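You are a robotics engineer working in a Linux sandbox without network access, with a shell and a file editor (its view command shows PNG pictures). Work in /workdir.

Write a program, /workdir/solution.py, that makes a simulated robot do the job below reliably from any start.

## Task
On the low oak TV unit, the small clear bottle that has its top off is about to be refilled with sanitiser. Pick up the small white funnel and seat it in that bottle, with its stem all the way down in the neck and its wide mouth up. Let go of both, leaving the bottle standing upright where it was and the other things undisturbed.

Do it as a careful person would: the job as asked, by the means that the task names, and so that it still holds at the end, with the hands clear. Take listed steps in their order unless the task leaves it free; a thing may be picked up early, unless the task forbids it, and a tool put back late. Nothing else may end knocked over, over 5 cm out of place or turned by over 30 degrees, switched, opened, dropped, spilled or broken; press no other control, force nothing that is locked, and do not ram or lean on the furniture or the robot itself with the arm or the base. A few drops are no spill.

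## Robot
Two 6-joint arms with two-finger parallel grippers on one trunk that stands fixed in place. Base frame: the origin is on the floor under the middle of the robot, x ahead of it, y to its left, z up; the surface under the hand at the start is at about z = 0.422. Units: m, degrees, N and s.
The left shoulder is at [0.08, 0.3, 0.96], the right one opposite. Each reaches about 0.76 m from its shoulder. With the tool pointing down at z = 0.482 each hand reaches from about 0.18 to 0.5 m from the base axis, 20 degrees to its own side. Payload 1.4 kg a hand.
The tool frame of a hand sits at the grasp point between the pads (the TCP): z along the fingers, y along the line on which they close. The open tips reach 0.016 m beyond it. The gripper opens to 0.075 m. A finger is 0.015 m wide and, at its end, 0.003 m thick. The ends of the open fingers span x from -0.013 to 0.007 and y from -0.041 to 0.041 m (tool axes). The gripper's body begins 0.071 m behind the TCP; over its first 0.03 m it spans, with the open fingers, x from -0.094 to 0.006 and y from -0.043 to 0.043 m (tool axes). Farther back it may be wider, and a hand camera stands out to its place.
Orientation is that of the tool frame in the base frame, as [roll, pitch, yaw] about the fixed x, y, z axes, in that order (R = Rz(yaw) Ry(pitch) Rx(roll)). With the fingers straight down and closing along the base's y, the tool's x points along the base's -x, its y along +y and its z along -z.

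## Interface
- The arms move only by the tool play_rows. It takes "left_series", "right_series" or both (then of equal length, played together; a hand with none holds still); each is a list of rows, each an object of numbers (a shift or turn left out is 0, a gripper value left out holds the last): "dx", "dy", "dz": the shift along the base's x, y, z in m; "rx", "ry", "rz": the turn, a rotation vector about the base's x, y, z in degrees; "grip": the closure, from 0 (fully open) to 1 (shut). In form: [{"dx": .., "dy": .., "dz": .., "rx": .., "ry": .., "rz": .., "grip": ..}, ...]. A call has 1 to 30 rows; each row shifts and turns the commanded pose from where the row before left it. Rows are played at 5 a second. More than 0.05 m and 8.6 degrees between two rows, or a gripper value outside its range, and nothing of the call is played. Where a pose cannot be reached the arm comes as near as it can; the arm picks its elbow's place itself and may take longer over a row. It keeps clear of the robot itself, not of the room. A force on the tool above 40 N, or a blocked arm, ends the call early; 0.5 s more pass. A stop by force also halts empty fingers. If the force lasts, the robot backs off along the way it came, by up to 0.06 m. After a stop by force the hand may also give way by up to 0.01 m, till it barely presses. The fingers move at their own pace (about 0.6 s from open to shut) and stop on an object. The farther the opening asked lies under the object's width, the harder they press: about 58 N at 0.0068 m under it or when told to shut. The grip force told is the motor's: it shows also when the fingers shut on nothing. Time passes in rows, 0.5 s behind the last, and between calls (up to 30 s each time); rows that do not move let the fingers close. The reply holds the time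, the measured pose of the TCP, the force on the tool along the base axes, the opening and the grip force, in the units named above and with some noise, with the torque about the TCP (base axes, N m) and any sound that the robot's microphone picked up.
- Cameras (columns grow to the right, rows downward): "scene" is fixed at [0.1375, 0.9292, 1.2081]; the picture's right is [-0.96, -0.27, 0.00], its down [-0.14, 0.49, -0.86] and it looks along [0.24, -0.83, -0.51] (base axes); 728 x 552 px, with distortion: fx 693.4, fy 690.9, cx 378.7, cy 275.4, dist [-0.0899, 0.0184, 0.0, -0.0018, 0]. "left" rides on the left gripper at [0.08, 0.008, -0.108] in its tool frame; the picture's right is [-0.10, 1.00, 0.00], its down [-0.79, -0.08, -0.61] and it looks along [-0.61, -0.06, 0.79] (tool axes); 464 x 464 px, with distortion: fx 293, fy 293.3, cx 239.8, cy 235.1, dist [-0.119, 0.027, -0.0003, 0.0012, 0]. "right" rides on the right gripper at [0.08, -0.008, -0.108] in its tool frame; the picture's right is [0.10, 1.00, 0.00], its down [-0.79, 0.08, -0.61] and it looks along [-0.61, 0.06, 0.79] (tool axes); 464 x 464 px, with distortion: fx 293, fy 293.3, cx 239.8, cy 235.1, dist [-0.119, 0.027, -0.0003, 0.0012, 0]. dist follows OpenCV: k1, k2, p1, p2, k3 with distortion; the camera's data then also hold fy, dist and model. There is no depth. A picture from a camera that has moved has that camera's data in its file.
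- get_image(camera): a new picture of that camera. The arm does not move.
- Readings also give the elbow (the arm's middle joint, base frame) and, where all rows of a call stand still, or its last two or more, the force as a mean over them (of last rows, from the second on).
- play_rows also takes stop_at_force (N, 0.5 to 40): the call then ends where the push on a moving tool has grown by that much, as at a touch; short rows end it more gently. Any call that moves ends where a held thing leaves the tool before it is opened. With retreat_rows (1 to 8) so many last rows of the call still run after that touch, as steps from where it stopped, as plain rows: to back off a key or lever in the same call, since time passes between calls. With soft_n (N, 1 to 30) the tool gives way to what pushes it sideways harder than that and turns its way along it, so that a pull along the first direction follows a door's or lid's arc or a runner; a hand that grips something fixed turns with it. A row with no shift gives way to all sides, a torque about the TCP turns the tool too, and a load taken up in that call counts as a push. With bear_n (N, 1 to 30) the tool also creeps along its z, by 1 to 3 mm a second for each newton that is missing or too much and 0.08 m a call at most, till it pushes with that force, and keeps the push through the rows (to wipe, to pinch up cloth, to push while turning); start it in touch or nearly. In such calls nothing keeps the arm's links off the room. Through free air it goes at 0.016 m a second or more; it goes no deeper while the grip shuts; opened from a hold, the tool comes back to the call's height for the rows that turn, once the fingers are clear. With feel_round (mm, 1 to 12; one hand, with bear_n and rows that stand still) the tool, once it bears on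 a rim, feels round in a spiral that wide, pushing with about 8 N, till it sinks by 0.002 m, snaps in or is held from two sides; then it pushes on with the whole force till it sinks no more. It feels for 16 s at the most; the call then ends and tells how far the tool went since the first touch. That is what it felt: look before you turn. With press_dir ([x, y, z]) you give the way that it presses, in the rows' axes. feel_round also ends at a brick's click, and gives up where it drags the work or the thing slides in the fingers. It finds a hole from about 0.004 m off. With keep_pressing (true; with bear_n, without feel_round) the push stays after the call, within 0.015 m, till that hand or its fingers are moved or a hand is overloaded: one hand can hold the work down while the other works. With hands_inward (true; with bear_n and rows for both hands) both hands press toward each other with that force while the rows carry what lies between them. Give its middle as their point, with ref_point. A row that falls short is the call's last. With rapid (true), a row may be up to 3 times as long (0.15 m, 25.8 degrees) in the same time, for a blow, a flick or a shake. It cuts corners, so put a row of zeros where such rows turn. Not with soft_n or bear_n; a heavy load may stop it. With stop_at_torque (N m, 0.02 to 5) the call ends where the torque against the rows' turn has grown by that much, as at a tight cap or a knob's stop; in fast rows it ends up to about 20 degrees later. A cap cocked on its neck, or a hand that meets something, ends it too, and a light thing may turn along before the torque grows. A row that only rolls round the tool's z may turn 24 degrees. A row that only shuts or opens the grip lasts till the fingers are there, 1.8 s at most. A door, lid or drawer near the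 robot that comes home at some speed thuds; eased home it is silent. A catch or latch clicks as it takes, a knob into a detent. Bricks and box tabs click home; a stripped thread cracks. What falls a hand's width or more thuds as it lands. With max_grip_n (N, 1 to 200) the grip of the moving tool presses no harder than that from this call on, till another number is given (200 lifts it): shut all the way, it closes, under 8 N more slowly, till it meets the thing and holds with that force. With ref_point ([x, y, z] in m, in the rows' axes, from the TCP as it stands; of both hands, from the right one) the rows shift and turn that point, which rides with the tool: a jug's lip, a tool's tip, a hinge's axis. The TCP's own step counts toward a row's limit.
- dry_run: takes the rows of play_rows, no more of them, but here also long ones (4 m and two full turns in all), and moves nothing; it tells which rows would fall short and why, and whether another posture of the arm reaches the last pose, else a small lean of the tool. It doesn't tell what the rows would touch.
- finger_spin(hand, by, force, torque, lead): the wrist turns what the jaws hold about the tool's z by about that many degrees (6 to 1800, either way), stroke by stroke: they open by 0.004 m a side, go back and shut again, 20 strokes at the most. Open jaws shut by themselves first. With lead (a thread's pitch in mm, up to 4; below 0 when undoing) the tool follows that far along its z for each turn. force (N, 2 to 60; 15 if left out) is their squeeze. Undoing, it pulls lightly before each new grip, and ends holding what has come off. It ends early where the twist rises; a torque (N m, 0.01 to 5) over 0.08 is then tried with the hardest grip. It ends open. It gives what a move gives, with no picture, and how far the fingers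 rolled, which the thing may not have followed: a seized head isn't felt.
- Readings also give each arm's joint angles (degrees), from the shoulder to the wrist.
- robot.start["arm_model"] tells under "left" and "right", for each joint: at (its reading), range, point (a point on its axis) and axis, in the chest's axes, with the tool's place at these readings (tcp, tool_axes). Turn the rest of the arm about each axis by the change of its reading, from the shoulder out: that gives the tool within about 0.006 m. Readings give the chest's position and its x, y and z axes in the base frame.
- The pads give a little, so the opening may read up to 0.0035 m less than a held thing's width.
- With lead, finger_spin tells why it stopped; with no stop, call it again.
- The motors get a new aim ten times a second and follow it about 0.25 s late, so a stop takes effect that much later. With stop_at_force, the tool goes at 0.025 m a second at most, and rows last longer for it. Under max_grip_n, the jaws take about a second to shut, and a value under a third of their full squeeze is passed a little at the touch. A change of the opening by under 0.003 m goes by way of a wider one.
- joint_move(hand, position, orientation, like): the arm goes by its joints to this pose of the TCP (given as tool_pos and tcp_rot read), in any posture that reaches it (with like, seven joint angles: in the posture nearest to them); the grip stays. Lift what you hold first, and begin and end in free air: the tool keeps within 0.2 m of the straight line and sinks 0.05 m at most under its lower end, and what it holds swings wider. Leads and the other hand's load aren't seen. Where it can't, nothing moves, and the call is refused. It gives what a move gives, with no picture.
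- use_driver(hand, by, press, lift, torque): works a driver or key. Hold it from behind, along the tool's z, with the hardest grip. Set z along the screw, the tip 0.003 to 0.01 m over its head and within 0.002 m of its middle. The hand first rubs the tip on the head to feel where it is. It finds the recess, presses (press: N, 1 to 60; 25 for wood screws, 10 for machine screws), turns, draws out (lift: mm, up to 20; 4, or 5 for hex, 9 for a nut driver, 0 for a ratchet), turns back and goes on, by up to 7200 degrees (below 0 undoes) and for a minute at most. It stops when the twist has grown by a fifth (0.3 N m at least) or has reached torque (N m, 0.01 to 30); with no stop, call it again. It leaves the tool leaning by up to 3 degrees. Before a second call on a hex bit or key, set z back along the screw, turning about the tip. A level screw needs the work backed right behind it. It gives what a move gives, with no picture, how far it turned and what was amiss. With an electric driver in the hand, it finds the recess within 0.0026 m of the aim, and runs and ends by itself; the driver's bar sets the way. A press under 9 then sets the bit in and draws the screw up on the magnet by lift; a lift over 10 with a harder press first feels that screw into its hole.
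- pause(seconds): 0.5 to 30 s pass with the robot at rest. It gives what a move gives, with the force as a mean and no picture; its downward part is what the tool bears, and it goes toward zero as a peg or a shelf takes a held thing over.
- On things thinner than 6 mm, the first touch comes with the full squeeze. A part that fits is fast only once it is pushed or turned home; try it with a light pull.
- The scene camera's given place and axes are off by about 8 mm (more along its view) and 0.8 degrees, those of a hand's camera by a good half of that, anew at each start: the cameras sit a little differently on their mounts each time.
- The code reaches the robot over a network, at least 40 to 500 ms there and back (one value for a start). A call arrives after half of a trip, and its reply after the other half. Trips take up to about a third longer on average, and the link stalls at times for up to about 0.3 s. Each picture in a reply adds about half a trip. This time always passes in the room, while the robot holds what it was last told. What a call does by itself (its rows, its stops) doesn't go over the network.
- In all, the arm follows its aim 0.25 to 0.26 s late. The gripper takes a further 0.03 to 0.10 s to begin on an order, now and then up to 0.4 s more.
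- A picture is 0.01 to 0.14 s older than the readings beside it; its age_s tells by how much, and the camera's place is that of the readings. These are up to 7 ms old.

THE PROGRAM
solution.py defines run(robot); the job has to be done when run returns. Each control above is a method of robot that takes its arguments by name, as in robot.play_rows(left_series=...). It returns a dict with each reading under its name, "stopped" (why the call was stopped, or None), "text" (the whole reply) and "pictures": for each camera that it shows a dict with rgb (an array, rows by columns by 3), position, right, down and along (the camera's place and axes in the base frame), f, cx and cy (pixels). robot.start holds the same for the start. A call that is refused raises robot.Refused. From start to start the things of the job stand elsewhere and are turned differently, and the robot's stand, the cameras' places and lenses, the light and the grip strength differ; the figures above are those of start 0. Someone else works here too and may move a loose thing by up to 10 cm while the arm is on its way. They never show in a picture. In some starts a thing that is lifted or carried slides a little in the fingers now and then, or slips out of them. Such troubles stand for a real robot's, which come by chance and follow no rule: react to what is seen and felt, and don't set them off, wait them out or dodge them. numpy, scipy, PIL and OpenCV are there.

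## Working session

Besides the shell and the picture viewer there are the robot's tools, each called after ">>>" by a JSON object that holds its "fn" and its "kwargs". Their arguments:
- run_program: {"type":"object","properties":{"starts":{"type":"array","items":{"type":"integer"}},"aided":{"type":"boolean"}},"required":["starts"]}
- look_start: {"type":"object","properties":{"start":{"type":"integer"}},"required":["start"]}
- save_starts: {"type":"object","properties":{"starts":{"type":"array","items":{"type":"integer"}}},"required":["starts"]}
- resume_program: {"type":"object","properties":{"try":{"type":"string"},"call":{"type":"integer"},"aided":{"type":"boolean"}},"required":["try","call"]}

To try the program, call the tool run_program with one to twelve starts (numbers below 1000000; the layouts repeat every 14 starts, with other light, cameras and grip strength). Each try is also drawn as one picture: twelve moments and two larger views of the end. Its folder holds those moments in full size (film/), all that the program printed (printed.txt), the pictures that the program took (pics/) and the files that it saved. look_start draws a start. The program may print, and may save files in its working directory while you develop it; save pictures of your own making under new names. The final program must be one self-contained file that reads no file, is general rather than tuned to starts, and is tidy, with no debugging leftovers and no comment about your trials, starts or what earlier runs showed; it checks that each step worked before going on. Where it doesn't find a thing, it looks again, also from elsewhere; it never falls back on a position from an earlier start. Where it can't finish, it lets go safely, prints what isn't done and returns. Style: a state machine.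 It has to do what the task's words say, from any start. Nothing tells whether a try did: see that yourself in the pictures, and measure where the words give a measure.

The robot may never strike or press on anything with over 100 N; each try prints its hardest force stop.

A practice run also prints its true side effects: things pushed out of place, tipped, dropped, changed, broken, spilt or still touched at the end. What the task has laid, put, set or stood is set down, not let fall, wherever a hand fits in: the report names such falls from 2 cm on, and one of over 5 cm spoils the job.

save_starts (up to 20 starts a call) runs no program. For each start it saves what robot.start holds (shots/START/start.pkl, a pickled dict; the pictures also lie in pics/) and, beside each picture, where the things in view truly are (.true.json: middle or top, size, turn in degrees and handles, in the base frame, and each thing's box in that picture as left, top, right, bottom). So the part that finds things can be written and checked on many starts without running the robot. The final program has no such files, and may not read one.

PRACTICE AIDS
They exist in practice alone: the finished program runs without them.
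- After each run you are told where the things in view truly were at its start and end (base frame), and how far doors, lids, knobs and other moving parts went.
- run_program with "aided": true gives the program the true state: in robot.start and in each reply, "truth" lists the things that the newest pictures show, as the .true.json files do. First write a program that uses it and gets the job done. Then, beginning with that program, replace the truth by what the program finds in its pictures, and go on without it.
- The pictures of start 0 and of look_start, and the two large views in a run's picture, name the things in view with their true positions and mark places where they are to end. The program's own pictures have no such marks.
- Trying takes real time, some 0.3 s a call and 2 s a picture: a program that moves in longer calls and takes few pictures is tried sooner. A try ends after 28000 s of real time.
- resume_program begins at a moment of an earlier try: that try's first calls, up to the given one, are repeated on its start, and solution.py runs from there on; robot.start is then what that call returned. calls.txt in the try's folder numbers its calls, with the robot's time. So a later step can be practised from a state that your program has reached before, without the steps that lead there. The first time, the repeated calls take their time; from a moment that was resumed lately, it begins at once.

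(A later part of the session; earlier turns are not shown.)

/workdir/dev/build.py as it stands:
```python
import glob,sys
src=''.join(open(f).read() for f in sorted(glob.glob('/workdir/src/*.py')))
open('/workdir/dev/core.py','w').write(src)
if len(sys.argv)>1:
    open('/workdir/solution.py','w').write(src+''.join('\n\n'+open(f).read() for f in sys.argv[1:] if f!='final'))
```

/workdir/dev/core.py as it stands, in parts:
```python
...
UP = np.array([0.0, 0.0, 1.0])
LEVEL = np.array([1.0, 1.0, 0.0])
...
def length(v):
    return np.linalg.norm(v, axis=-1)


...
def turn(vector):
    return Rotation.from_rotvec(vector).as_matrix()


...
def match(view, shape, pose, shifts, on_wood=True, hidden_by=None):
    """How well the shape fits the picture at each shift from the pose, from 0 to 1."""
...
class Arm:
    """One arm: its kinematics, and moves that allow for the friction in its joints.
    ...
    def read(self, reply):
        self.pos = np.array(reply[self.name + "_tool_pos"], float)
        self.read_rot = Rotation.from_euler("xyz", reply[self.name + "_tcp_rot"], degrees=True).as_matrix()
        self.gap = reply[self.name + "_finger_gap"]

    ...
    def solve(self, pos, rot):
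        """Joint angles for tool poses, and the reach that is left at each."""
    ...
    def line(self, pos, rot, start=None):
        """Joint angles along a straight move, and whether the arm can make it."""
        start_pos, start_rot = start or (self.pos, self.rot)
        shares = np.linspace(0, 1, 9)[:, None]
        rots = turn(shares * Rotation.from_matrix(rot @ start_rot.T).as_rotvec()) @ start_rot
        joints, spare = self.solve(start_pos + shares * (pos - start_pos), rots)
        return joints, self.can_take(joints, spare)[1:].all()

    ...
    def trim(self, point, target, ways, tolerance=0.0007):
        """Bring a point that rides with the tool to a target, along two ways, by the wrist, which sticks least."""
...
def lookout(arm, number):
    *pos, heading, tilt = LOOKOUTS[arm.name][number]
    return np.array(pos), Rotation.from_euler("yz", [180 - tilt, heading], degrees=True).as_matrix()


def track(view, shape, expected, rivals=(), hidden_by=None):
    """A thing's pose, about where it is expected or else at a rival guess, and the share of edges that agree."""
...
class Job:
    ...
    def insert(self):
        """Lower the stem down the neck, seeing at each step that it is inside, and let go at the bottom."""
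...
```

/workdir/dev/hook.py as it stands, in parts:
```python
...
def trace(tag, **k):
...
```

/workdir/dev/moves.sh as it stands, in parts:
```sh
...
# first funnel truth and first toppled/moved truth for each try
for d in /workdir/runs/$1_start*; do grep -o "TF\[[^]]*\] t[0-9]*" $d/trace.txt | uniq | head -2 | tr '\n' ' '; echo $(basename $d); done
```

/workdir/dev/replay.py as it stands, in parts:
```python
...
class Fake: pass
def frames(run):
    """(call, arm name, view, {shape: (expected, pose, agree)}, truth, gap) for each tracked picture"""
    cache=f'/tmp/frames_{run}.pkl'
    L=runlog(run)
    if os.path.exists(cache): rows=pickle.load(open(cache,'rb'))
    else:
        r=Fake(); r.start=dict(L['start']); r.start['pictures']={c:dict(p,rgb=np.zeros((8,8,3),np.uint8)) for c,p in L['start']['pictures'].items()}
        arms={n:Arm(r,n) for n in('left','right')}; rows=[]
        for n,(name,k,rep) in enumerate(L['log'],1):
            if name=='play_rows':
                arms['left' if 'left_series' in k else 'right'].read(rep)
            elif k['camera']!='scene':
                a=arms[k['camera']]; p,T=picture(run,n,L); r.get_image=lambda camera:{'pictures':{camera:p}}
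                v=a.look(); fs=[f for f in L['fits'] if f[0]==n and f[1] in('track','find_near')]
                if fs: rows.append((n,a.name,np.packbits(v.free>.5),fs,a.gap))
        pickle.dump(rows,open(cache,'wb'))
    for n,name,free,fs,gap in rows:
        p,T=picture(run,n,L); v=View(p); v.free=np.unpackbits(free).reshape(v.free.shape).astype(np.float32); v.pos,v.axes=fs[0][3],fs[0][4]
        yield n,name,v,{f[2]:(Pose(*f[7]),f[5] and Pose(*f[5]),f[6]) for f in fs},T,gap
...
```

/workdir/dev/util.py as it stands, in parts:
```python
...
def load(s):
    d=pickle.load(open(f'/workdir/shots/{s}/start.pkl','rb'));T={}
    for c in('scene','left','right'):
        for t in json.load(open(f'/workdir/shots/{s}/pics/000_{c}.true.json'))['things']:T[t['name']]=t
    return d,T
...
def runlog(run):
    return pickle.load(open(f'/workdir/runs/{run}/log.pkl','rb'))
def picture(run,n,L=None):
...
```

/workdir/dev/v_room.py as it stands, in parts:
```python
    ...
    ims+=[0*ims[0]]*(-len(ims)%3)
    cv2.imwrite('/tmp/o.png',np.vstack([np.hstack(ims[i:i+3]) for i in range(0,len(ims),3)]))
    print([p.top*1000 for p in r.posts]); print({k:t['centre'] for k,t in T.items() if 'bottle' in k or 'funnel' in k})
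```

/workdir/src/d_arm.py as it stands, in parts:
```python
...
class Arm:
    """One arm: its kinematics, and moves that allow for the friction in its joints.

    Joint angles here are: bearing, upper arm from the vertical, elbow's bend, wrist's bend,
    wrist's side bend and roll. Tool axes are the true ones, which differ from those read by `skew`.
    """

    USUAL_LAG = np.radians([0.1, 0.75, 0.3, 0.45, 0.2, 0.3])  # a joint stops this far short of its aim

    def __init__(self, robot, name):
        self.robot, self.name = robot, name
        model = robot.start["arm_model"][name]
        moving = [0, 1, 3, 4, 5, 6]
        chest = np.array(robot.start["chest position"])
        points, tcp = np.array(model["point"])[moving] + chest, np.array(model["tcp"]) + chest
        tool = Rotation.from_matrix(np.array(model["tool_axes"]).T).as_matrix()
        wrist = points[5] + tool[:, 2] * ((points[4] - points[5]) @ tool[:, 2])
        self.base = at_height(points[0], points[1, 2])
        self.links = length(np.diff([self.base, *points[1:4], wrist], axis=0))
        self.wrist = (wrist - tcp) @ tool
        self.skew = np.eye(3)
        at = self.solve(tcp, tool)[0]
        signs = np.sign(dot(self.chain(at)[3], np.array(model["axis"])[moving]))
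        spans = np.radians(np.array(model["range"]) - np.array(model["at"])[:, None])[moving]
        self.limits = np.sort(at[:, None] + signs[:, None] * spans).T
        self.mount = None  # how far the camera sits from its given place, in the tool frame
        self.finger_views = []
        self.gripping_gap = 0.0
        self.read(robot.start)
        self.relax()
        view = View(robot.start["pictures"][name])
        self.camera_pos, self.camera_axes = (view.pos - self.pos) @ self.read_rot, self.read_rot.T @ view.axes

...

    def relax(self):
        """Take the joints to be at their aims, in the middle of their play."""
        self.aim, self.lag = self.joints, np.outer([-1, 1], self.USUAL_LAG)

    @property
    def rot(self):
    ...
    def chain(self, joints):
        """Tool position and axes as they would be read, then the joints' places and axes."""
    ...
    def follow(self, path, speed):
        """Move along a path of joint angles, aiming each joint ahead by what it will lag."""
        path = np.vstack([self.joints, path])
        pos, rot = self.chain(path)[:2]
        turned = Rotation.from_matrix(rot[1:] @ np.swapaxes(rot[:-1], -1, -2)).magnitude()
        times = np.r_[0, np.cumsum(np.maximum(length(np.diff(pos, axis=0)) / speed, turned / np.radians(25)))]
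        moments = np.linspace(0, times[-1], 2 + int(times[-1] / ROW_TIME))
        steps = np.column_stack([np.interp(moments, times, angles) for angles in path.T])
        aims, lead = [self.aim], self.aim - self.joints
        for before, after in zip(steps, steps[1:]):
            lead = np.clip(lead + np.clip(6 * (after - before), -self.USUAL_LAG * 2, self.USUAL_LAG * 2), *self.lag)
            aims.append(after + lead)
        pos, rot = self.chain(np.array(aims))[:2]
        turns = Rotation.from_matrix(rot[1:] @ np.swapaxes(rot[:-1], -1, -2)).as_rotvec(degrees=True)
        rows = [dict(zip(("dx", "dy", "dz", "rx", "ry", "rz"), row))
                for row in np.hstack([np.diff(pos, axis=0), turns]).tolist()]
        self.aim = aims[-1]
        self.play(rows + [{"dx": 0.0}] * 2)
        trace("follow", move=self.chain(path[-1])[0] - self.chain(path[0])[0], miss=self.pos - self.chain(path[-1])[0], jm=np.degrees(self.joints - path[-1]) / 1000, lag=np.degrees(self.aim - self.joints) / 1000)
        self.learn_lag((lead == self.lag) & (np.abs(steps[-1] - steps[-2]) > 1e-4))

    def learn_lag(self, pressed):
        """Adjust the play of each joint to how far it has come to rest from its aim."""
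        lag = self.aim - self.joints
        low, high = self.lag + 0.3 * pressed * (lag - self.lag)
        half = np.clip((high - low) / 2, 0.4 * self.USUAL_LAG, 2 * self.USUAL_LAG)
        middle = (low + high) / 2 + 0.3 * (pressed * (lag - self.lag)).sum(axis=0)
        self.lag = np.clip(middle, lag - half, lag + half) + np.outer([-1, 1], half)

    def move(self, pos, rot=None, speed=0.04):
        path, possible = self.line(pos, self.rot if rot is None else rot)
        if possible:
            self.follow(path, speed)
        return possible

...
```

```bash
cd /workdir; python3 dev/build.py; cat > dev/t_small.py <<'E'
from replay import *
rows=[]
for run in sorted(os.listdir('/workdir/runs')):
    if run[:3] not in('009','010','011') or not os.path.exists(f'/workdir/runs/{run}/log.pkl'): continue
    L=runlog(run)
    r=Fake(); r.start=dict(L['start']); r.start['pictures']={c:dict(p,rgb=np.zeros((8,8,3),np.uint8)) for c,p in L['start']['pictures'].items()}
    arms={n:Arm(r,n) for n in('left','right')}
    cmd={n:[a.pos.copy(),a.read_rot.copy()] for n,a in arms.items()}
    prev={n:np.array(L['start'][n+'_joint angles']) for n in arms}
    for i,(name,k,rep) in enumerate(L['log']):
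        if name!='play_rows': continue
        n='left' if 'left_series' in k else 'right'; a=arms[n]
        q0=a.solve(*cmd[n])[0]; m0=a.joints; p0=cmd[n][0].copy()
        for x in k[n+'_series']:
            cmd[n][0]=cmd[n][0]+[x.get(c,0) for c in('dx','dy','dz')]; cmd[n][1]=turn(np.radians([x.get(c,0) for c in('rx','ry','rz')]))@cmd[n][1]
        a.read(rep); q1=a.solve(*cmd[n])[0]; m1=a.joints
        j=np.array(rep[n+'_joint angles'])
        rows.append((run,i,n,length(cmd[n][0]-p0),np.degrees(q0),np.degrees(q1),np.degrees(m0),np.degrees(m1),prev[n][[0,1,3,4,5,6]],j[[0,1,3,4,5,6]],rep[n+'_finger_gap'],a.pos[2])); prev[n]=j
        if rep['stopped']: cmd[n]=[a.pos.copy(),a.read_rot.copy()]
pickle.dump(rows,open('/tmp/small.pkl','wb'))
np.set_printoptions(precision=2)
# model vs reading
for n in('left','right'):
    D=np.array([r[7]-r[9] for r in rows if r[2]==n]); E=np.array([r[9][2] for r in rows if r[2]==n])
    for lo,hi in((0,30),(30,45),(45,60),(60,90),(90,180)):
        s=(E>=lo)&(E<hi)
        if s.sum(): print(n,lo,hi,s.sum(),'model-read mean',D[s].mean(0)[1:4],'sd',D[s].std(0)[1:4])
print('wrist only moves: change of J2,J3 by elbow')
W=[r for r in rows if 0<r[3]<.01 and np.abs(r[5]-r[4])[1:3].max()<.02]
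E=np.array([r[9][2] for r in W]); D=np.array([r[9]-r[8] for r in W])
for lo,hi in((0,30),(30,45),(45,60),(60,90),(90,180)):
    s=(E>=lo)&(E<hi)
    if s.sum(): print(lo,hi,s.sum(),np.sqrt((D[s]**2).mean(0))[:3], np.abs(D[s]).max(0)[:3])
print('lag aim-measured by elbow')
E=np.array([r[9][2] for r in rows]); D=np.array([r[5]-r[7] for r in rows])
for lo,hi in((0,30),(30,45),(45,60),(60,90),(90,180)):
    s=(E>=lo)&(E<hi); print(lo,hi,s.sum(),np.percentile(D[s][:,1:4],[2,10,50,90,98],axis=0).T.tolist().__repr__().replace('\n','')[:0],*[np.percentile(D[s][:,c],[2,10,50,90,98]) for c in(1,2,3)])
E
cd dev; python3 t_small.py
```

```text
left 30 45 11 model-read mean [  0.01 -13.81  13.82] sd [0.06 0.13 0.11]
left 45 60 112 model-read mean [ -0.04 -13.7   13.72] sd [0.05 0.09 0.08]
left 60 90 306 model-read mean [ -0.01 -13.74  13.75] sd [0.05 0.07 0.07]
left 90 180 284 model-read mean [ -0.01 -13.75  13.75] sd [0.05 0.06 0.06]
right 0 30 9 model-read mean [ -0.14 -13.49  13.63] sd [0.14 0.27 0.2 ]
right 30 45 192 model-read mean [ -0.02 -13.73  13.74] sd [0.08 0.16 0.12]
right 45 60 246 model-read mean [ -0.01 -13.74  13.75] sd [0.06 0.11 0.09]
right 60 90 230 model-read mean [ -0.01 -13.76  13.76] sd [0.05 0.07 0.08]
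right 90 180 195 model-read mean [  0.   -13.77  13.76] sd [0.04 0.05 0.06]
wrist only moves: change of J2,J3 by elbow
0 30 8 [0.05 1.24 2.51] [0.1 2.4 5.2]
30 45 85 [0.06 0.2  0.52] [0.2 0.7 1.7]
45 60 139 [0.07 0.12 0.27] [0.2 0.5 0.9]
60 90 60 [0.07 0.07 0.15] [0.2 0.3 0.7]
90 180 38 [0.08 0.06 0.14] [0.1 0.2 0.5]
lag aim-measured by elbow
0 30 9  [-1.5  -1.07 -0.18  0.48  0.5 ] [-1.78 -1.42  0.52  1.73  2.61] [-2.18 -1.21  0.03  0.94  1.14]
30 45 203  [-0.96  0.14  0.67  1.12  1.31] [-1.81 -1.27 -0.49  0.22  0.91] [-0.78 -0.41  0.29  1.01  1.29]
45 60 358  [-1.26 -0.67  0.57  1.04  1.25] [-1.5  -0.85 -0.1   0.82  1.22] [-0.87 -0.54  0.15  0.91  1.86]
60 90 536  [-1.34 -0.93  0.66  0.93  1.15] [-1.19 -0.79 -0.31  0.39  0.8 ] [-0.97 -0.61  0.1   0.7   1.07]
90 180 479  [-1.14 -0.94 -0.09  0.77  0.94] [-0.76 -0.54 -0.02  0.43  0.75] [-0.89 -0.61 -0.08  0.52  0.88]
```

```bash
cd /workdir; cat > dev/t_follow.py <<'E'
import re,glob,sys,numpy as np
np.set_printoptions(precision=2,suppress=True)
for pre in sys.argv[1:]:
    R=[]
    for f in sorted(glob.glob(f'/workdir/runs/{pre}_start*/trace.txt')):
        st=None;first=False
        for l in open(f):
            if l.startswith('=='): st=l.split()[1]; first=True
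            m=re.match(r'  follow move \[(.*?)\] miss \[(.*?)\]',l)
            if m:
                mv,ms=(np.array(x.split(),float) for x in m.groups()); R.append((st,first,mv,ms,f)); first=False
    def rep(name,sel):
        M=np.array([r[3] for r in R if sel(r)])
        if len(M): h=np.hypot(M[:,0],M[:,1]); print(pre,name,len(M),'lateral med/90',np.percentile(h,[50,90]),'z 10/50/90',np.percentile(M[:,2],[10,50,90]))
    rep('align',lambda r:r[0]=='align')
    rep('centre first',lambda r:r[0]=='centre' and r[1])
    rep('centre lower2',lambda r:r[0]=='centre' and not r[1] and r[2][2]<-3)
    rep('centre trim',lambda r:r[0]=='centre' and not r[1] and r[2][2]>-3)
    rep('insert first',lambda r:r[0]=='insert' and r[1])
    rep('reach',lambda r:r[0]=='reach' and np.linalg.norm(r[2])<60)
E
python3 dev/t_follow.py 009 010 011
```

```text
009 align 91 lateral med/90 [1.14 2.1 ] z 10/50/90 [-1.2  0.   0.8]
009 insert first 8 lateral med/90 [1.86 4.94] z 10/50/90 [-0.8   0.8   4.74]
009 reach 35 lateral med/90 [1.14 2.35] z 10/50/90 [-1.32  0.3   1.5 ]
010 align 113 lateral med/90 [1.22 2.61] z 10/50/90 [-1.   -0.1   1.38]
010 insert first 8 lateral med/90 [1.49 3.47] z 10/50/90 [-1.66 -0.6   1.77]
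010 reach 54 lateral med/90 [1.02 2.71] z 10/50/90 [-1.07  0.    1.27]
011 align 48 lateral med/90 [1.73 4.8 ] z 10/50/90 [-3.69 -0.4   2.63]
011 centre first 24 lateral med/90 [1.38 2.95] z 10/50/90 [-0.67  0.1   1.44]
011 centre lower2 21 lateral med/90 [1.27 2.44] z 10/50/90 [-1.6 -0.4  1.1]
011 centre trim 164 lateral med/90 [0.95 2.3 ] z 10/50/90 [-1.2  0.   0.9]
011 insert first 18 lateral med/90 [1.93 3.7 ] z 10/50/90 [-1.14  3.05  4.5 ]
011 reach 75 lateral med/90 [1.62 4.15] z 10/50/90 [-2.68 -0.3   2.32]
```

```bash
cd /workdir/dev; cat > /tmp/k.py <<'E'
import pickle,numpy as np,cv2
rows=pickle.load(open('/tmp/small.pkl','rb'))
import matplotlib; matplotlib.use('Agg'); import matplotlib.pyplot as P
f,ax=P.subplots(2,3,figsize=(15,9))
for c,j in enumerate((1,2,3)):
    R=[r for r in rows if r[9][2]>33 and r[11]<.66 and r[0][:3]!='011' and r[3]>0]
    d=np.array([r[7][j]-r[6][j] for r in R]); lag=np.array([r[5][j]-r[7][j] for r in R]); push=np.array([r[5][j]-r[6][j] for r in R])
    col=[hash(r[0]+r[2])%20 for r in R]
    ax[0,c].scatter(np.clip(d,-6,6),lag,c=col,s=8,cmap='tab20'); ax[0,c].set_title('J%d lag vs move'%j); ax[0,c].grid()
    s=np.abs(push)<3
    ax[1,c].scatter(push[s],d[s],c=np.array(col)[s],s=8,cmap='tab20'); ax[1,c].set_title('move vs aim-before'); ax[1,c].grid()
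P.tight_layout(); P.savefig('/tmp/o.png',dpi=80)
E
python3 /tmp/k.py
```

```text
Traceback (most recent call last):
  File "/tmp/k.py", line 3, in <module>
    import matplotlib; matplotlib.use('Agg'); import matplotlib.pyplot as P
    ^^^^^^^^^^^^^^^^^
ModuleNotFoundError: No module named 'matplotlib'
```

```bash
cd /workdir/dev; cat > plot.py <<'E'
import numpy as np,cv2
def scatter(x,y,col=None,title='',xr=None,yr=None,size=(500,400),line=False):
    W,H=size; im=np.full((H,W,3),255,np.uint8); x=np.asarray(x,float);y=np.asarray(y,float)
    xr=xr or (x.min(),x.max()); yr=yr or (y.min(),y.max())
    X=lambda v:int(30+(v-xr[0])/(xr[1]-xr[0]+1e-9)*(W-40)); Y=lambda v:int(H-20-(v-yr[0])/(yr[1]-yr[0]+1e-9)*(H-40))
    for r,h in((xr,0),(yr,1)):
        st=10**np.floor(np.log10((r[1]-r[0])/2.5)); st*=2 if (r[1]-r[0])/st>14 else 1
        for v in np.arange(np.ceil(r[0]/st)*st,r[1],st):
            c=(120,)*3 if abs(v)<1e-9 else (220,)*3
            if h: cv2.line(im,(30,Y(v)),(W,Y(v)),c); cv2.putText(im,'%g'%round(v,3),(0,Y(v)+4),0,.35,(0,0,0))
            else: cv2.line(im,(X(v),20),(X(v),H-20),c); cv2.putText(im,'%g'%round(v,3),(X(v)-8,H-6),0,.35,(0,0,0))
    pal=[(200,0,0),(0,140,0),(0,0,220),(0,160,200),(180,0,180),(160,160,0),(0,0,0),(120,120,255),(255,140,140),(100,200,100)]
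    for i,(a,b) in enumerate(zip(x,y)):
        c=pal[(col[i] if col is not None else 0)%10]; cv2.circle(im,(X(a),Y(b)),2,c,-1)
        if line and i and (col is None or col[i]==col[i-1]): cv2.line(im,(X(x[i-1]),Y(y[i-1])),(X(a),Y(b)),c)
    cv2.putText(im,title,(40,14),0,.5,(0,0,0)); return im
E
cat > /tmp/k.py <<'E'
import pickle,sys;sys.path.insert(0,'/workdir/dev')
from plot import *
rows=pickle.load(open('/tmp/small.pkl','rb'))
A=[];B=[]
for c,j in enumerate((1,2,3)):
    R=[r for r in rows if r[9][2]>33 and r[11]<.66 and r[0][:3]!='011' and r[3]>0]
    d=np.array([r[7][j]-r[6][j] for r in R]); lag=np.array([r[5][j]-r[7][j] for r in R]); push=np.array([r[5][j]-r[6][j] for r in R])
    col=np.array([hash(r[0]+r[2])%10 for r in R])
    A.append(scatter(np.clip(d,-6,6),lag,col,'J%d lag vs move'%j,yr=(-1.6,1.6)))
    s=np.abs(push)<3
    B.append(scatter(push[s],d[s],col[s],'move vs (aim - before)',(-3,3),(-3,3)))
cv2.imwrite('/tmp/o.png',np.vstack([np.hstack(A),np.hstack(B)]))
E
python3 /tmp/k.py
```

```text
(no output)
```

View /tmp/o.png

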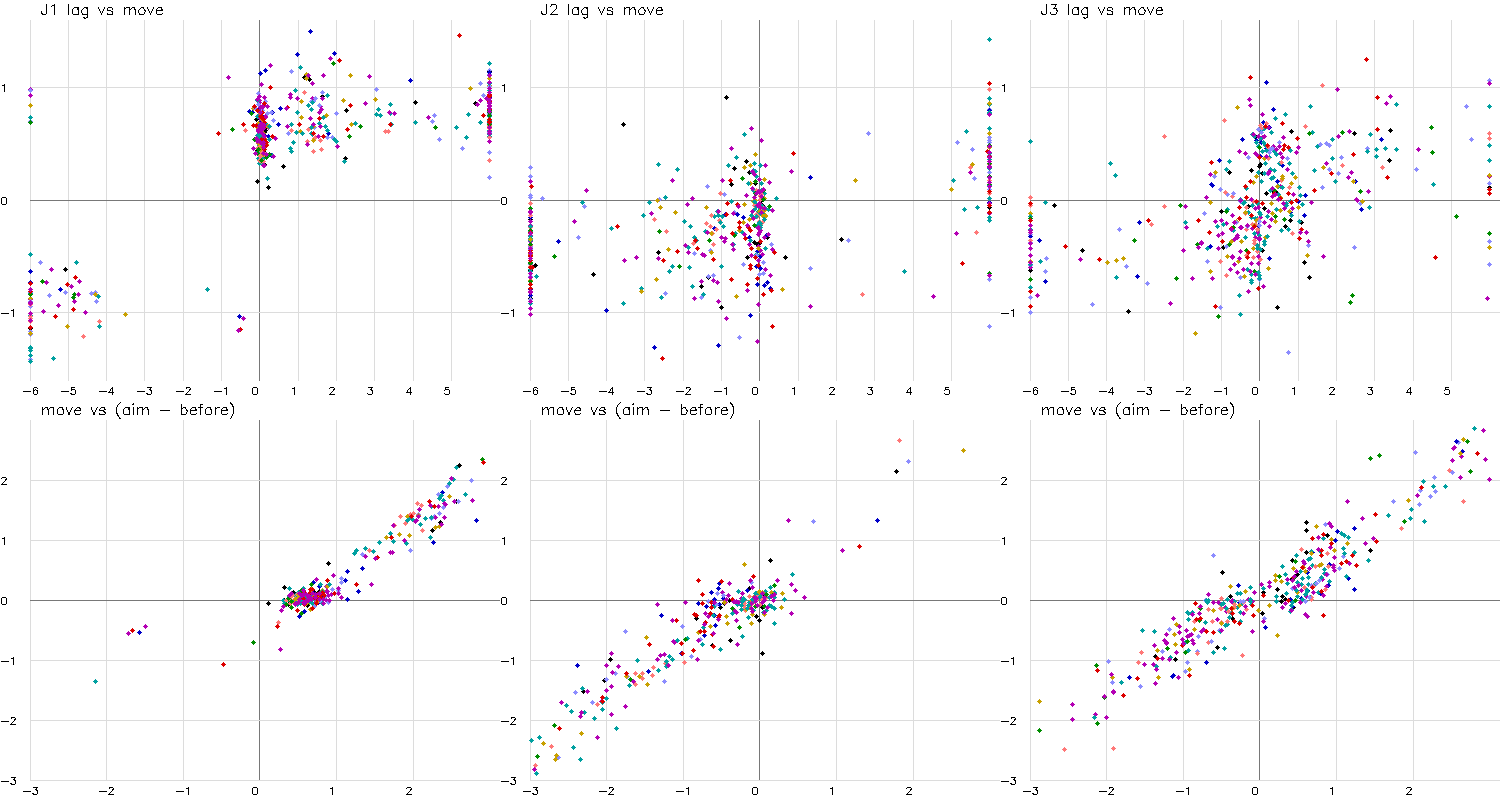

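```bash
cd /workdir
cat > dev/exp1.py <<'E'
def trace(*a, **k): pass
def run(robot):
    import pickle
    arm = Arm(robot, "right"); left = Arm(robot, "left")
    left.follow(np.linspace(left.joints, left.solve(*lookout(left, 0))[0], 10), 0.12)
    rot = Rotation.from_euler("yz", [180 - 42, 20], degrees=True).as_matrix()
    top = np.array([0.52, -0.14, 0.74])
    arm.follow(np.linspace(arm.joints, arm.solve(top, rot)[0], 10), 0.12)
    log = []
    cmd = [arm.chain(arm.aim)[0].copy(), arm.chain(arm.aim)[1].copy()]
    def play(tag, rows, **o):
        r = robot.play_rows(right_series=rows, **o); arm.read(r)
        for x in rows:
            cmd[0] = cmd[0] + [x.get(c, 0) for c in ("dx", "dy", "dz")]
            cmd[1] = turn(np.radians([x.get(c, 0) for c in ("rx", "ry", "rz")])) @ cmd[1]
        log.append((tag, cmd[0].copy(), cmd[1].copy(), arm.solve(*cmd)[0], arm.pos.copy(), arm.read_rot.copy(), arm.joints, r["right_joint angles"], r["clock"]))
    Z = [{"dx": 0.0}]
    def joint_rows(dq, n):
        q = arm.solve(*cmd)[0]; qs = q + np.linspace(0, 1, n + 1)[:, None] * np.radians(dq)
        pos, rot = arm.chain(qs)[:2]
        turns = Rotation.from_matrix(rot[1:] @ np.swapaxes(rot[:-1], -1, -2)).as_rotvec(degrees=True)
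        return [dict(zip(("dx", "dy", "dz", "rx", "ry", "rz"), row)) for row in np.hstack([np.diff(pos, axis=0), turns]).tolist()]
    for tag, n in (("n1", 1), ("n3", 3), ("n12", 12), ("n3b", 3)):
        play("pre", [{"dz": -0.005}] * 3 + Z * 2)
        for i in range(10):
            play(tag, [{"dz": -0.006 / n}] * n + Z * 2)
            if tag == "n3b": play("wait", Z * 10)
        play("up", [{"dz": 0.015}] * 5 + Z * 2)
    play("pre", [{"dz": -0.005}] * 6 + Z * 2)
    for i in range(25): play("tiny", [{"dz": -0.001}] + Z * 2)
    for j, tag in ((3, "w"), (2, "e"), (4, "s")):
        for sign in (1, -1):
            for i in range(14):
                dq = np.zeros(6); dq[j] = 0.15 * sign
                play(tag, joint_rows(dq, 1) + Z * 2)
    pickle.dump(log, open("exp.pkl", "wb"))
E
python3 - <<'E'
import re
p='/workdir/src/d_arm.py'; s=open(p).read()
a=s.index('        self.learn_lag((lead'); b=s.index('    def move(self')
s=s[:a]+'\n'+s[b:]
s=s.replace('''    def relax(self):
        """Take the joints to be at their aims, in the middle of their play."""
        self.aim, self.lag = self.joints, np.outer([-1, 1], self.USUAL_LAG)

''','')
s=s.replace('self.relax()','self.aim = self.joints').replace('USUAL_LAG','LAG')
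s=s.replace("lead = np.clip(lead + np.clip(6 * (after - before), -self.LAG * 2, self.LAG * 2), *self.lag)","lead = np.clip(lead + 6 * (after - before), -self.LAG, self.LAG)")
open(p,'w').write(s)
E
sed -n '/def play/,/def trim/p' src/d_arm.py; python3 dev/build.py dev/exp1.py; git status 2>/dev/null | head -2
```

```text
    def play(self, rows, **options):
        for first in range(0, len(rows), 30):
            try:
                reply = self.robot.play_rows(**{self.name + "_series": rows[first:first + 30]}, **options)
            except self.robot.Refused as refusal:
                self.aim = self.joints
                raise Stopped(str(refusal)) from refusal
            self.read(reply)
            if reply["stopped"]:
                self.aim = self.joints
                raise Stopped(reply["stopped"])

    def follow(self, path, speed):
        """Move along a path of joint angles, aiming each joint ahead by what it will lag."""
        path = np.vstack([self.joints, path])
        pos, rot = self.chain(path)[:2]
        turned = Rotation.from_matrix(rot[1:] @ np.swapaxes(rot[:-1], -1, -2)).magnitude()
        times = np.r_[0, np.cumsum(np.maximum(length(np.diff(pos, axis=0)) / speed, turned / np.radians(25)))]
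        moments = np.linspace(0, times[-1], 2 + int(times[-1] / ROW_TIME))
        steps = np.column_stack([np.interp(moments, times, angles) for angles in path.T])
        aims, lead = [self.aim], self.aim - self.joints
        for before, after in zip(steps, steps[1:]):
            lead = np.clip(lead + 6 * (after - before), -self.LAG, self.LAG)
            aims.append(after + lead)
        pos, rot = self.chain(np.array(aims))[:2]
        turns = Rotation.from_matrix(rot[1:] @ np.swapaxes(rot[:-1], -1, -2)).as_rotvec(degrees=True)
        rows = [dict(zip(("dx", "dy", "dz", "rx", "ry", "rz"), row))
                for row in np.hstack([np.diff(pos, axis=0), turns]).tolist()]
        self.aim = aims[-1]
        self.play(rows + [{"dx": 0.0}] * 2)
        trace("follow", move=self.chain(path[-1])[0] - self.chain(path[0])[0], miss=self.pos - self.chain(path[-1])[0], jm=np.degrees(self.joints - path[-1]) / 1000, lag=np.degrees(self.aim - self.joints) / 1000)

    def move(self, pos, rot=None, speed=0.04):
        path, possible = self.line(pos, self.rot if rot is None else rot)
        if possible:
            self.follow(path, speed)
        return possible

    def trim(self, point, target, ways, tolerance=0.0007):
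```

>>> {"fn": "run_program", "kwargs": {"starts": [2]}}

```text
start 2: the program ran to its end; ended at 257 s after 170 calls; force stops 0; side effects: none; picture: runs/012_start2/film.png
truly, at the start (base frame, m): small funnel middle [0.53, 0.112, 0.445], turned 147.0 degrees; small white-topped spray bottle middle [0.621, -0.085, 0.467], turned 98.0 degrees; large black pump head middle [0.409, -0.158, 0.654], slid to -0.0 (shut 0.0, open 0.014); large black pump top middle [0.405, -0.163, 0.531], turned 165.0 degrees; large black-topped pump bottle middle [0.405, -0.163, 0.52], turned 165.0 degrees; pink spray button middle [0.623, 0.057, 0.533], slid to -0.0 (shut 0.0, open 0.005); clear spray cover middle [0.623, 0.057, 0.529], turned -35.0 degrees; small pink pump middle [0.565, -0.005, 0.533], slid to -0.0 (shut 0.0, open 0.006); pink spray top middle [0.623, 0.057, 0.475], turned -35.0 degrees; pink pump top middle [0.561, -0.001, 0.474], turned -41.0 degrees; small pink-topped spray bottle middle [0.623, 0.057, 0.467], turned -35.0 degrees; small pink-topped lotion bottle middle [0.561, -0.001, 0.467], turned -41.0 degrees; white spray button middle [0.725, 0.092, 0.432], slid to -0.0 (shut 0.0, open 0.005); clear spray cover middle [0.728, 0.089, 0.432], turned -135.0 degrees
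truly, at the end (base frame, m): small funnel middle [0.53, 0.112, 0.445], turned 147.0 degrees; small white-topped spray bottle middle [0.621, -0.085, 0.467], turned 98.0 degrees; large black pump head middle [0.409, -0.158, 0.654], slid to -0.0 (shut 0.0, open 0.014); large black pump top middle [0.405, -0.163, 0.531], turned 165.0 degrees; small pink pump middle [0.565, -0.005, 0.533], slid to -0.0 (shut 0.0, open 0.006); large black-topped pump bottle middle [0.405, -0.163, 0.52], turned 165.0 degrees; pink pump top middle [0.561, -0.001, 0.474], turned -41.0 degrees; small pink-topped lotion bottle middle [0.561, -0.001, 0.467], turned -41.0 degrees; pink spray button middle [0.623, 0.057, 0.533], slid to -0.0 (shut 0.0, open 0.005); clear spray cover middle [0.623, 0.057, 0.529], turned -35.0 degrees; pink spray top middle [0.623, 0.057, 0.475], turned -35.0 degrees; small pink-topped spray bottle middle [0.623, 0.057, 0.467], turned -35.0 degrees; white spray top middle [0.766, 0.05, 0.436], turned -135.0 degrees; clear spray cover middle [0.728, 0.089, 0.432], turned -135.0 degrees; white spray button middle [0.725, 0.092, 0.432], slid to -0.0 (shut 0.0, open 0.005)
truly, parts that move: large black pump head slides from 0 (shut) to 14 (open) mm: -0 at the start, -0 to -0 on the way, -0 at the end; pink spray button slides from 0 (shut) to 5 (open) mm: -0 at the start, -0 to -0 on the way, -0 at the end; small pink pump slides from 0 (shut) to 6 (open) mm: -0 at the start, -0 to -0 on the way, -0 at the end; white spray button slides from 0 (shut) to 5 (open) mm: -0 at the start, -0 to -0 on the way, -0 at the end
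```

```bash
cd /workdir/dev; cat > /tmp/k.py <<'E'
import pickle,sys;sys.path.insert(0,'/workdir/dev')
from plot import *
np.set_printoptions(precision=2,suppress=True,linewidth=200)
L=pickle.load(open('/workdir/runs/012_start2/exp.pkl','rb'))
n=np.arange(len(L)); tags=[l[0] for l in L]; col=[sorted(set(tags)).index(t) for t in tags]
lag=np.degrees([l[3]-l[6] for l in L]); e=np.array([l[4]-l[1] for l in L])*1000
print([(t,i) for i,t in enumerate(tags) if i==0 or (tags[i-1]!=t and t!='wait' and tags[i-1]!='wait')]); print(L[0][7],L[-1][7])
ims=[scatter(n,lag[:,j],col,'lag J%d'%j,yr=(-1.5,1.5),size=(750,300),line=True) for j in (1,2,3,4)]+[scatter(n,e[:,j],col,'pos err '+'xyz'[j],size=(750,300),line=True) for j in (0,2)]
cv2.imwrite('/tmp/o.png',np.vstack([np.hstack(ims[i:i+2]) for i in (0,2,4)]))
E
python3 /tmp/k.py
```

```text
[('pre', 0), ('n1', 1), ('up', 11), ('pre', 12), ('n3', 13), ('up', 23), ('pre', 24), ('n12', 25), ('up', 35), ('pre', 36), ('n3b', 37), ('pre', 58), ('tiny', 59), ('w', 84), ('e', 112), ('s', 140)]
[19.0, 47.5, 0.0, 111.6, -20.0, 89.1, -0.6] [18.9, 55.2, 0.0, 109.8, -26.6, 89.0, -1.0]
```

View /tmp/o.png

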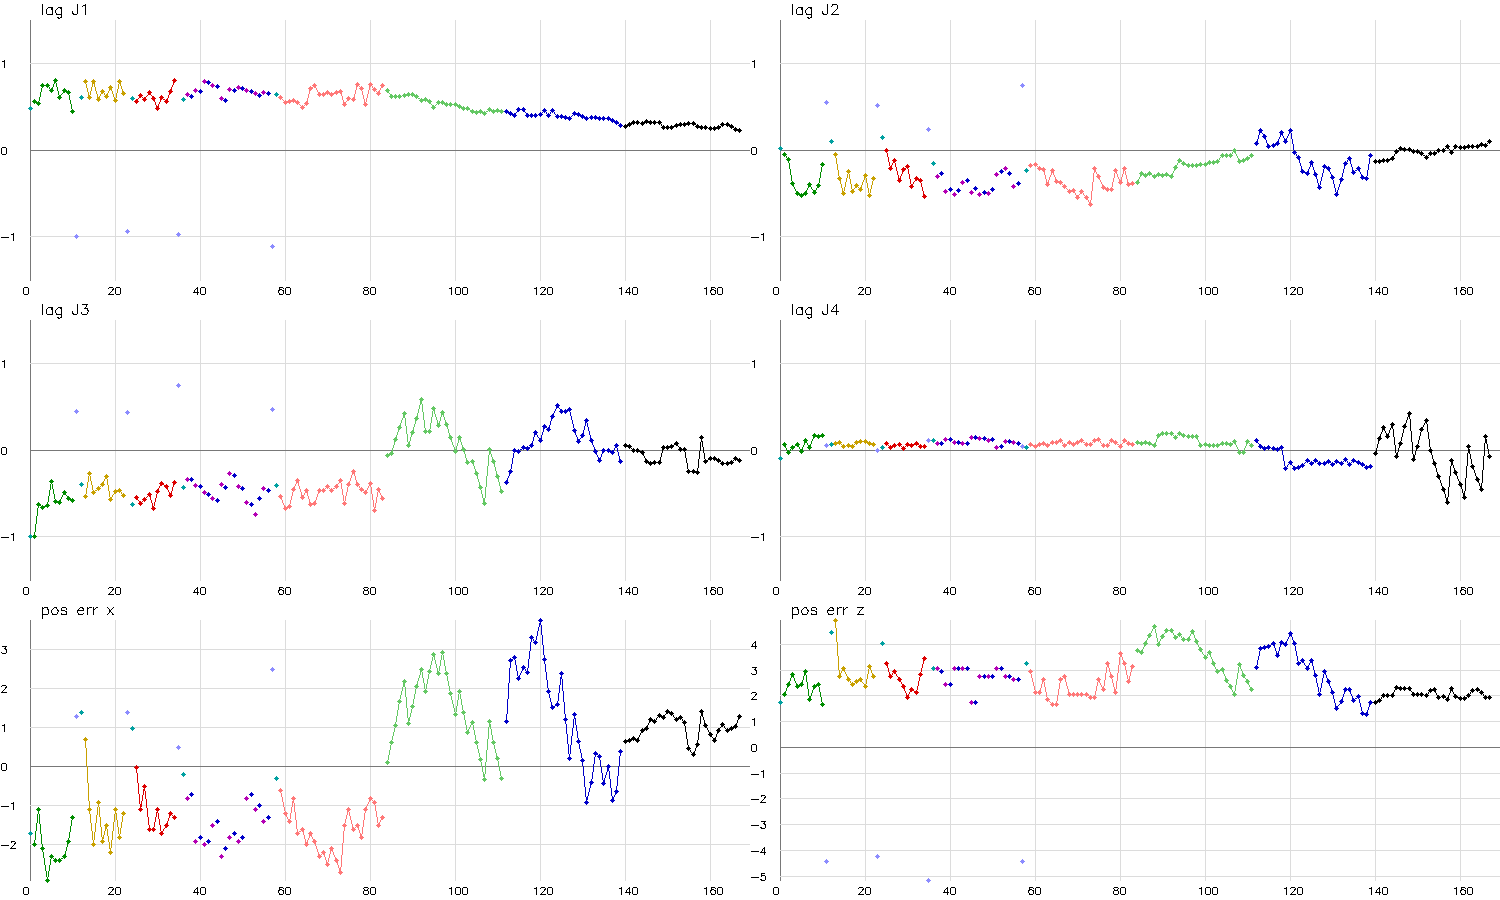

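```bash
cd /workdir; cat > dev/exp2.py <<'E'
def trace(*a, **k): pass
def run(robot):
    import pickle
    arm = Arm(robot, "right"); left = Arm(robot, "left")
    left.follow(np.linspace(left.joints, left.solve(*lookout(left, 0))[0], 10), 0.12)
    rot = Rotation.from_euler("yz", [180 - 42, 15], degrees=True).as_matrix()
    rng = np.random.default_rng(1); log = []
    local = np.array([0.028, 0.0, 0.038])
    tip = lambda: arm.pos + arm.rot @ local
    def send(aim):
        pos, r = arm.chain(np.array([arm.aim, aim]))[:2]
        row = np.r_[pos[1] - pos[0], Rotation.from_matrix(r[1] @ r[0].T).as_rotvec(degrees=True)]
        arm.aim = aim
        arm.play([dict(zip(("dx", "dy", "dz", "rx", "ry", "rz"), row.tolist()))] + [{"dx": 0.0}] * 2)
    def glide(mode, neck, depth, track):
        for _ in range(12):
            left_ = tip()[2] - (neck[2] - depth)
            if left_ < 0.001: break
            shift = 0.7 * (neck - tip()) * LEVEL - UP * min(left_, 0.0025)
            q = arm.joints
            if mode == "cart":
                dq = arm.solve(arm.pos + shift, arm.rot)[0] - q
            else:
                places, axes = arm.chain(q)[2:]
                J = np.cross(axes, tip() - places).T
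                dq = np.zeros(6); dq[:3] = np.linalg.solve(J[:, :3], shift)
                if mode == "two+":
                    dq[0] += np.clip(6 * dq[0] + (arm.aim - q)[0], -arm.LAG[0], arm.LAG[0]) - (arm.aim - q)[0]
                    if dq[2] > 0:
                        dq[2] = 0
                        dq[:2] = np.linalg.lstsq(J[:, :2], shift, rcond=None)[0]
            send(arm.aim + dq); track.append(tip() - neck)
    for reach in (0.56, 0.675, 0.71):
        base = np.array([0.1, -0.3, 0.0]) + np.array([np.cos(0.0), 0.0, 0.0]) * 0
        top = np.array([reach, -0.25, 0.70])
        q, spare = arm.solve(top - UP * 0.04, rot); print(np.degrees(q).round(), spare)
        arm.follow(np.linspace(arm.joints, arm.solve(top, rot)[0], 10), 0.12)
        for trial in range(7):
            e1, e2 = rng.normal(0, 0.0015, 3) * LEVEL, rng.normal(0, 0.0007, 3) * LEVEL
            for mode in ("old", "cart", "two", "two+"):
                arm.move(top + UP * 0.01, rot); arm.move(top - UP * 0.016, rot)
                neck = top - UP * 0.03 + rot @ local + e1; track = [tip() - neck]
                if mode == "old":
                    for depth in (-0.007, -0.002, 0.0045):
                        arm.move(arm.pos + neck - UP * depth - tip(), speed=0.015); track.append(tip() - neck)
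                        if depth < 0: arm.trim(tip(), neck, np.eye(3)[:, :2]); track.append(tip() - neck)
                        if depth < -0.005: neck = neck + e2
                else:
                    glide(mode, neck, -0.007, track); neck = neck + e2
                    glide(mode, neck, 0.0045, track)
                log.append((reach, mode, np.array(track)))
    pickle.dump(log, open("exp.pkl", "wb"))
E
python3 dev/build.py dev/exp2.py; cd dev; python3 - <<'E'
from replay import *
L=runlog('011_start39'); r=Fake(); r.start=dict(L['start']); r.start['pictures']={c:dict(p,rgb=np.zeros((8,8,3),np.uint8)) for c,p in L['start']['pictures'].items()}
a=Arm(r,'right'); rot = Rotation.from_euler("yz", [180 - 42, 15], degrees=True).as_matrix()
for x in (.56,.62,.675,.71,.73,.74):
    q,s=a.solve(np.array([x,-.25,.66]),rot); print(x,np.degrees(q),s*1000)
print(a.base,a.links,a.wrist*1000)
E
```

```text
0.56 [  4.   61.1  89.2 -11.8   7.3  -8.2] 148.56834018659143
0.62 [ 3.5 68.9 68.8  0.9  7.7 -8.6] 90.28062938223997
0.675 [ 3.1 79.8 43.4 15.4  7.9 -8.9] 36.47877287955414
0.71 [ 2.9 95.2 10.4 33.1  8.  -9. ] 2.1089947618940785
0.73 [ 2.8 99.9  0.  38.8  8.1 -9.1] -17.567713759136126
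0.74 [ 2.8 99.7  0.  39.   8.1 -9.1] -27.414932030643378
[ 0.1 -0.3  1. ] [0.  0.3 0.3 0.1] [ -44.    -0.  -166.4]
```

```bash
cd /workdir; sed -i 's/arm = Arm(robot, "right"); left = Arm(robot, "left")/arm = Arm(robot, "left"); left = Arm(robot, "right")/; s/\[180 - 42, 15\]/[180 - 42, -12]/; s/(0.56, 0.675, 0.71)/(0.60, 0.672, 0.695)/; s/\[reach, -0.25, 0.70\]/[reach, 0.28, 0.70]/' dev/exp2.py; python3 dev/build.py dev/exp2.py
```

```text
(no output)
```

>>> {"fn": "run_program", "kwargs": {"starts": [2]}}

```text
start 2: the program ran to its end; ended at 1145 s after 836 calls; force stops 0; side effects: none; picture: runs/013_start2/film.png
truly, at the start (base frame, m): small funnel middle [0.53, 0.112, 0.445], turned 147.0 degrees; small white-topped spray bottle middle [0.621, -0.085, 0.467], turned 98.0 degrees; large black pump head middle [0.409, -0.158, 0.654], slid to -0.0 (shut 0.0, open 0.014); large black pump top middle [0.405, -0.163, 0.531], turned 165.0 degrees; large black-topped pump bottle middle [0.405, -0.163, 0.52], turned 165.0 degrees; pink spray button middle [0.623, 0.057, 0.533], slid to -0.0 (shut 0.0, open 0.005); clear spray cover middle [0.623, 0.057, 0.529], turned -35.0 degrees; small pink pump middle [0.565, -0.005, 0.533], slid to -0.0 (shut 0.0, open 0.006); pink spray top middle [0.623, 0.057, 0.475], turned -35.0 degrees; pink pump top middle [0.561, -0.001, 0.474], turned -41.0 degrees; small pink-topped spray bottle middle [0.623, 0.057, 0.467], turned -35.0 degrees; small pink-topped lotion bottle middle [0.561, -0.001, 0.467], turned -41.0 degrees; white spray button middle [0.725, 0.092, 0.432], slid to -0.0 (shut 0.0, open 0.005); clear spray cover middle [0.728, 0.089, 0.432], turned -135.0 degrees
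truly, at the end (base frame, m): small funnel middle [0.53, 0.112, 0.445], turned 147.0 degrees; small white-topped spray bottle middle [0.621, -0.085, 0.467], turned 98.0 degrees; large black pump head middle [0.409, -0.158, 0.654], slid to -0.0 (shut 0.0, open 0.014); crumpled tape scrap middle [0.785, 0.341, 0.424], turned -85.0 degrees; pink spray button middle [0.623, 0.057, 0.533], slid to -0.0 (shut 0.0, open 0.005); clear spray cover middle [0.623, 0.057, 0.529], turned -35.0 degrees; large black pump top middle [0.405, -0.163, 0.531], turned 165.0 degrees; pink spray top middle [0.623, 0.057, 0.475], turned -35.0 degrees; white spray button middle [0.725, 0.092, 0.432], slid to -0.0 (shut 0.0, open 0.005); clear spray cover middle [0.728, 0.089, 0.432], turned -135.0 degrees; small pink-topped spray bottle middle [0.623, 0.057, 0.467], turned -35.0 degrees; white spray top middle [0.766, 0.05, 0.436], turned -135.0 degrees; small white tape roll middle [0.927, 0.34, 0.435], turned -135.0 degrees; large black-topped pump bottle middle [0.405, -0.163, 0.52], turned 165.0 degrees; small pink pump middle [0.565, -0.005, 0.533], slid to -0.0 (shut 0.0, open 0.006); clear tape roll middle [0.885, 0.118, 0.435], turned -135.0 degrees
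truly, parts that move: large black pump head slides from 0 (shut) to 14 (open) mm: -0 at the start, -0 to -0 on the way, -0 at the end; pink spray button slides from 0 (shut) to 5 (open) mm: -0 at the start, -0 to -0 on the way, -0 at the end; small pink pump slides from 0 (shut) to 6 (open) mm: -0 at the start, -0 to -0 on the way, -0 at the end; white spray button slides from 0 (shut) to 5 (open) mm: -0 at the start, -0 to -0 on the way, -0 at the end
[-0. 66. 77. -4. -8.  9.] 0.1114549819525778
[-0. 79. 46. 14. -8.  9.] 0.04103626696561452
[-0. 86. 31. 22. -8.  9.] 0.01844596831197781
```

```bash
cd /workdir; cat runs/013_start2/printed.txt; cat > dev/t_exp2.py <<'E'
import pickle,sys,numpy as np
np.set_printoptions(precision=1,suppress=True,linewidth=200)
L=[l for r in sys.argv[1:] for l in pickle.load(open(f'/workdir/runs/{r}/exp.pkl','rb'))]
for reach in sorted({l[0] for l in L}):
    for mode in dict.fromkeys(l[1] for l in L):
        T=[l[2]*1000 for l in L if l[:2]==(reach,mode)]
        at=np.array([[np.interp(0,-t[:,2],t[:,c]) for c in(0,1)] for t in T]); end=np.array([t[-1] for t in T])
        print(reach,'%5s'%mode,'steps %.1f'%np.mean([len(t)-1 for t in T]),'at rim rms',np.sqrt((at**2).mean(0)),'max %.1f'%np.hypot(*at.T).max(),'end rms',np.sqrt(((end-[0,0,-4.5])**2).mean(0)),'mean',(end-[0,0,-4.5]).mean(0),'maxstep %.1f'%max(-np.diff(t[:,2]).min() for t in T))
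E
python3 dev/t_exp2.py 013_start2
```

```text
[-0. 66. 77. -4. -8.  9.] 0.1114549819525778
[-0. 79. 46. 14. -8.  9.] 0.04103626696561452
[-0. 86. 31. 22. -8.  9.] 0.01844596831197781
0.6   old steps 5.0 at rim rms [0.3 0.3] max 0.6 end rms [0.9 0.5 0.9] mean [-0.3 -0.  -0.7] maxstep 7.1
0.6  cart steps 7.9 at rim rms [1.2 0.2] max 2.7 end rms [0.8 0.2 0.4] mean [-0.6  0.2  0.2] maxstep 4.2
0.6   two steps 8.0 at rim rms [1.3 0.3] max 2.7 end rms [1.2 0.2 0.3] mean [-0.  -0.1  0.2] maxstep 5.1
0.6  two+ steps 7.3 at rim rms [0.7 1.7] max 4.0 end rms [0.8 1.8 0.7] mean [-0.7  1.2  0. ] maxstep 4.4
0.672   old steps 5.0 at rim rms [1.5 0.3] max 2.6 end rms [2.6 0.6 1.6] mean [1.9 0.5 0.6] maxstep 9.4
0.672  cart steps 8.4 at rim rms [2.1 0.3] max 3.1 end rms [1.7 0.2 1.2] mean [-1.1  0.  -0.5] maxstep 6.0
0.672   two steps 8.4 at rim rms [1.8 0.4] max 3.4 end rms [0.9 0.2 1.1] mean [-0.5 -0.1 -0.6] maxstep 5.5
0.672  two+ steps 8.1 at rim rms [1.5 2.2] max 3.4 end rms [1.4 2.  0.8] mean [-0.7  1.9 -0.2] maxstep 5.5
0.695   old steps 5.0 at rim rms [1.5 0.3] max 2.6 end rms [2.9 0.7 2. ] mean [1.7 0.6 0.3] maxstep 12.8
0.695  cart steps 8.1 at rim rms [1.5 0.4] max 2.3 end rms [1.1 0.4 0.6] mean [-0.1 -0.2  0.4] maxstep 7.2
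0.695   two steps 7.9 at rim rms [0.9 0.2] max 2.2 end rms [1.5 0.2 1. ] mean [-1.   0.1 -0.2] maxstep 5.9
0.695  two+ steps 8.0 at rim rms [1.  1.7] max 2.7 end rms [0.8 1.9 0.7] mean [0.  1.8 0.1] maxstep 7.1
```

```bash
cd /workdir/dev; cat > /tmp/k.py <<'E'
import pickle,sys;sys.path.insert(0,'/workdir/dev')
from plot import *
L=pickle.load(open('/workdir/runs/013_start2/exp.pkl','rb'))
R=[]
for mode in('old','cart','two'):
    row=[]
    for reach in sorted({l[0] for l in L}):
        T=[l[2]*1000 for l in L if l[:2]==(reach,mode)]
        col=np.concatenate([[i]*len(t) for i,t in enumerate(T)]); A=np.vstack(T)
        row.append(scatter(A[:,0],A[:,2],col,f'{mode} {reach}',(-7,7),(-9,17),(400,330),True))
    R.append(np.hstack(row))
cv2.imwrite('/tmp/o.png',np.vstack(R))
E
python3 /tmp/k.py
```

```text
(no output)
```

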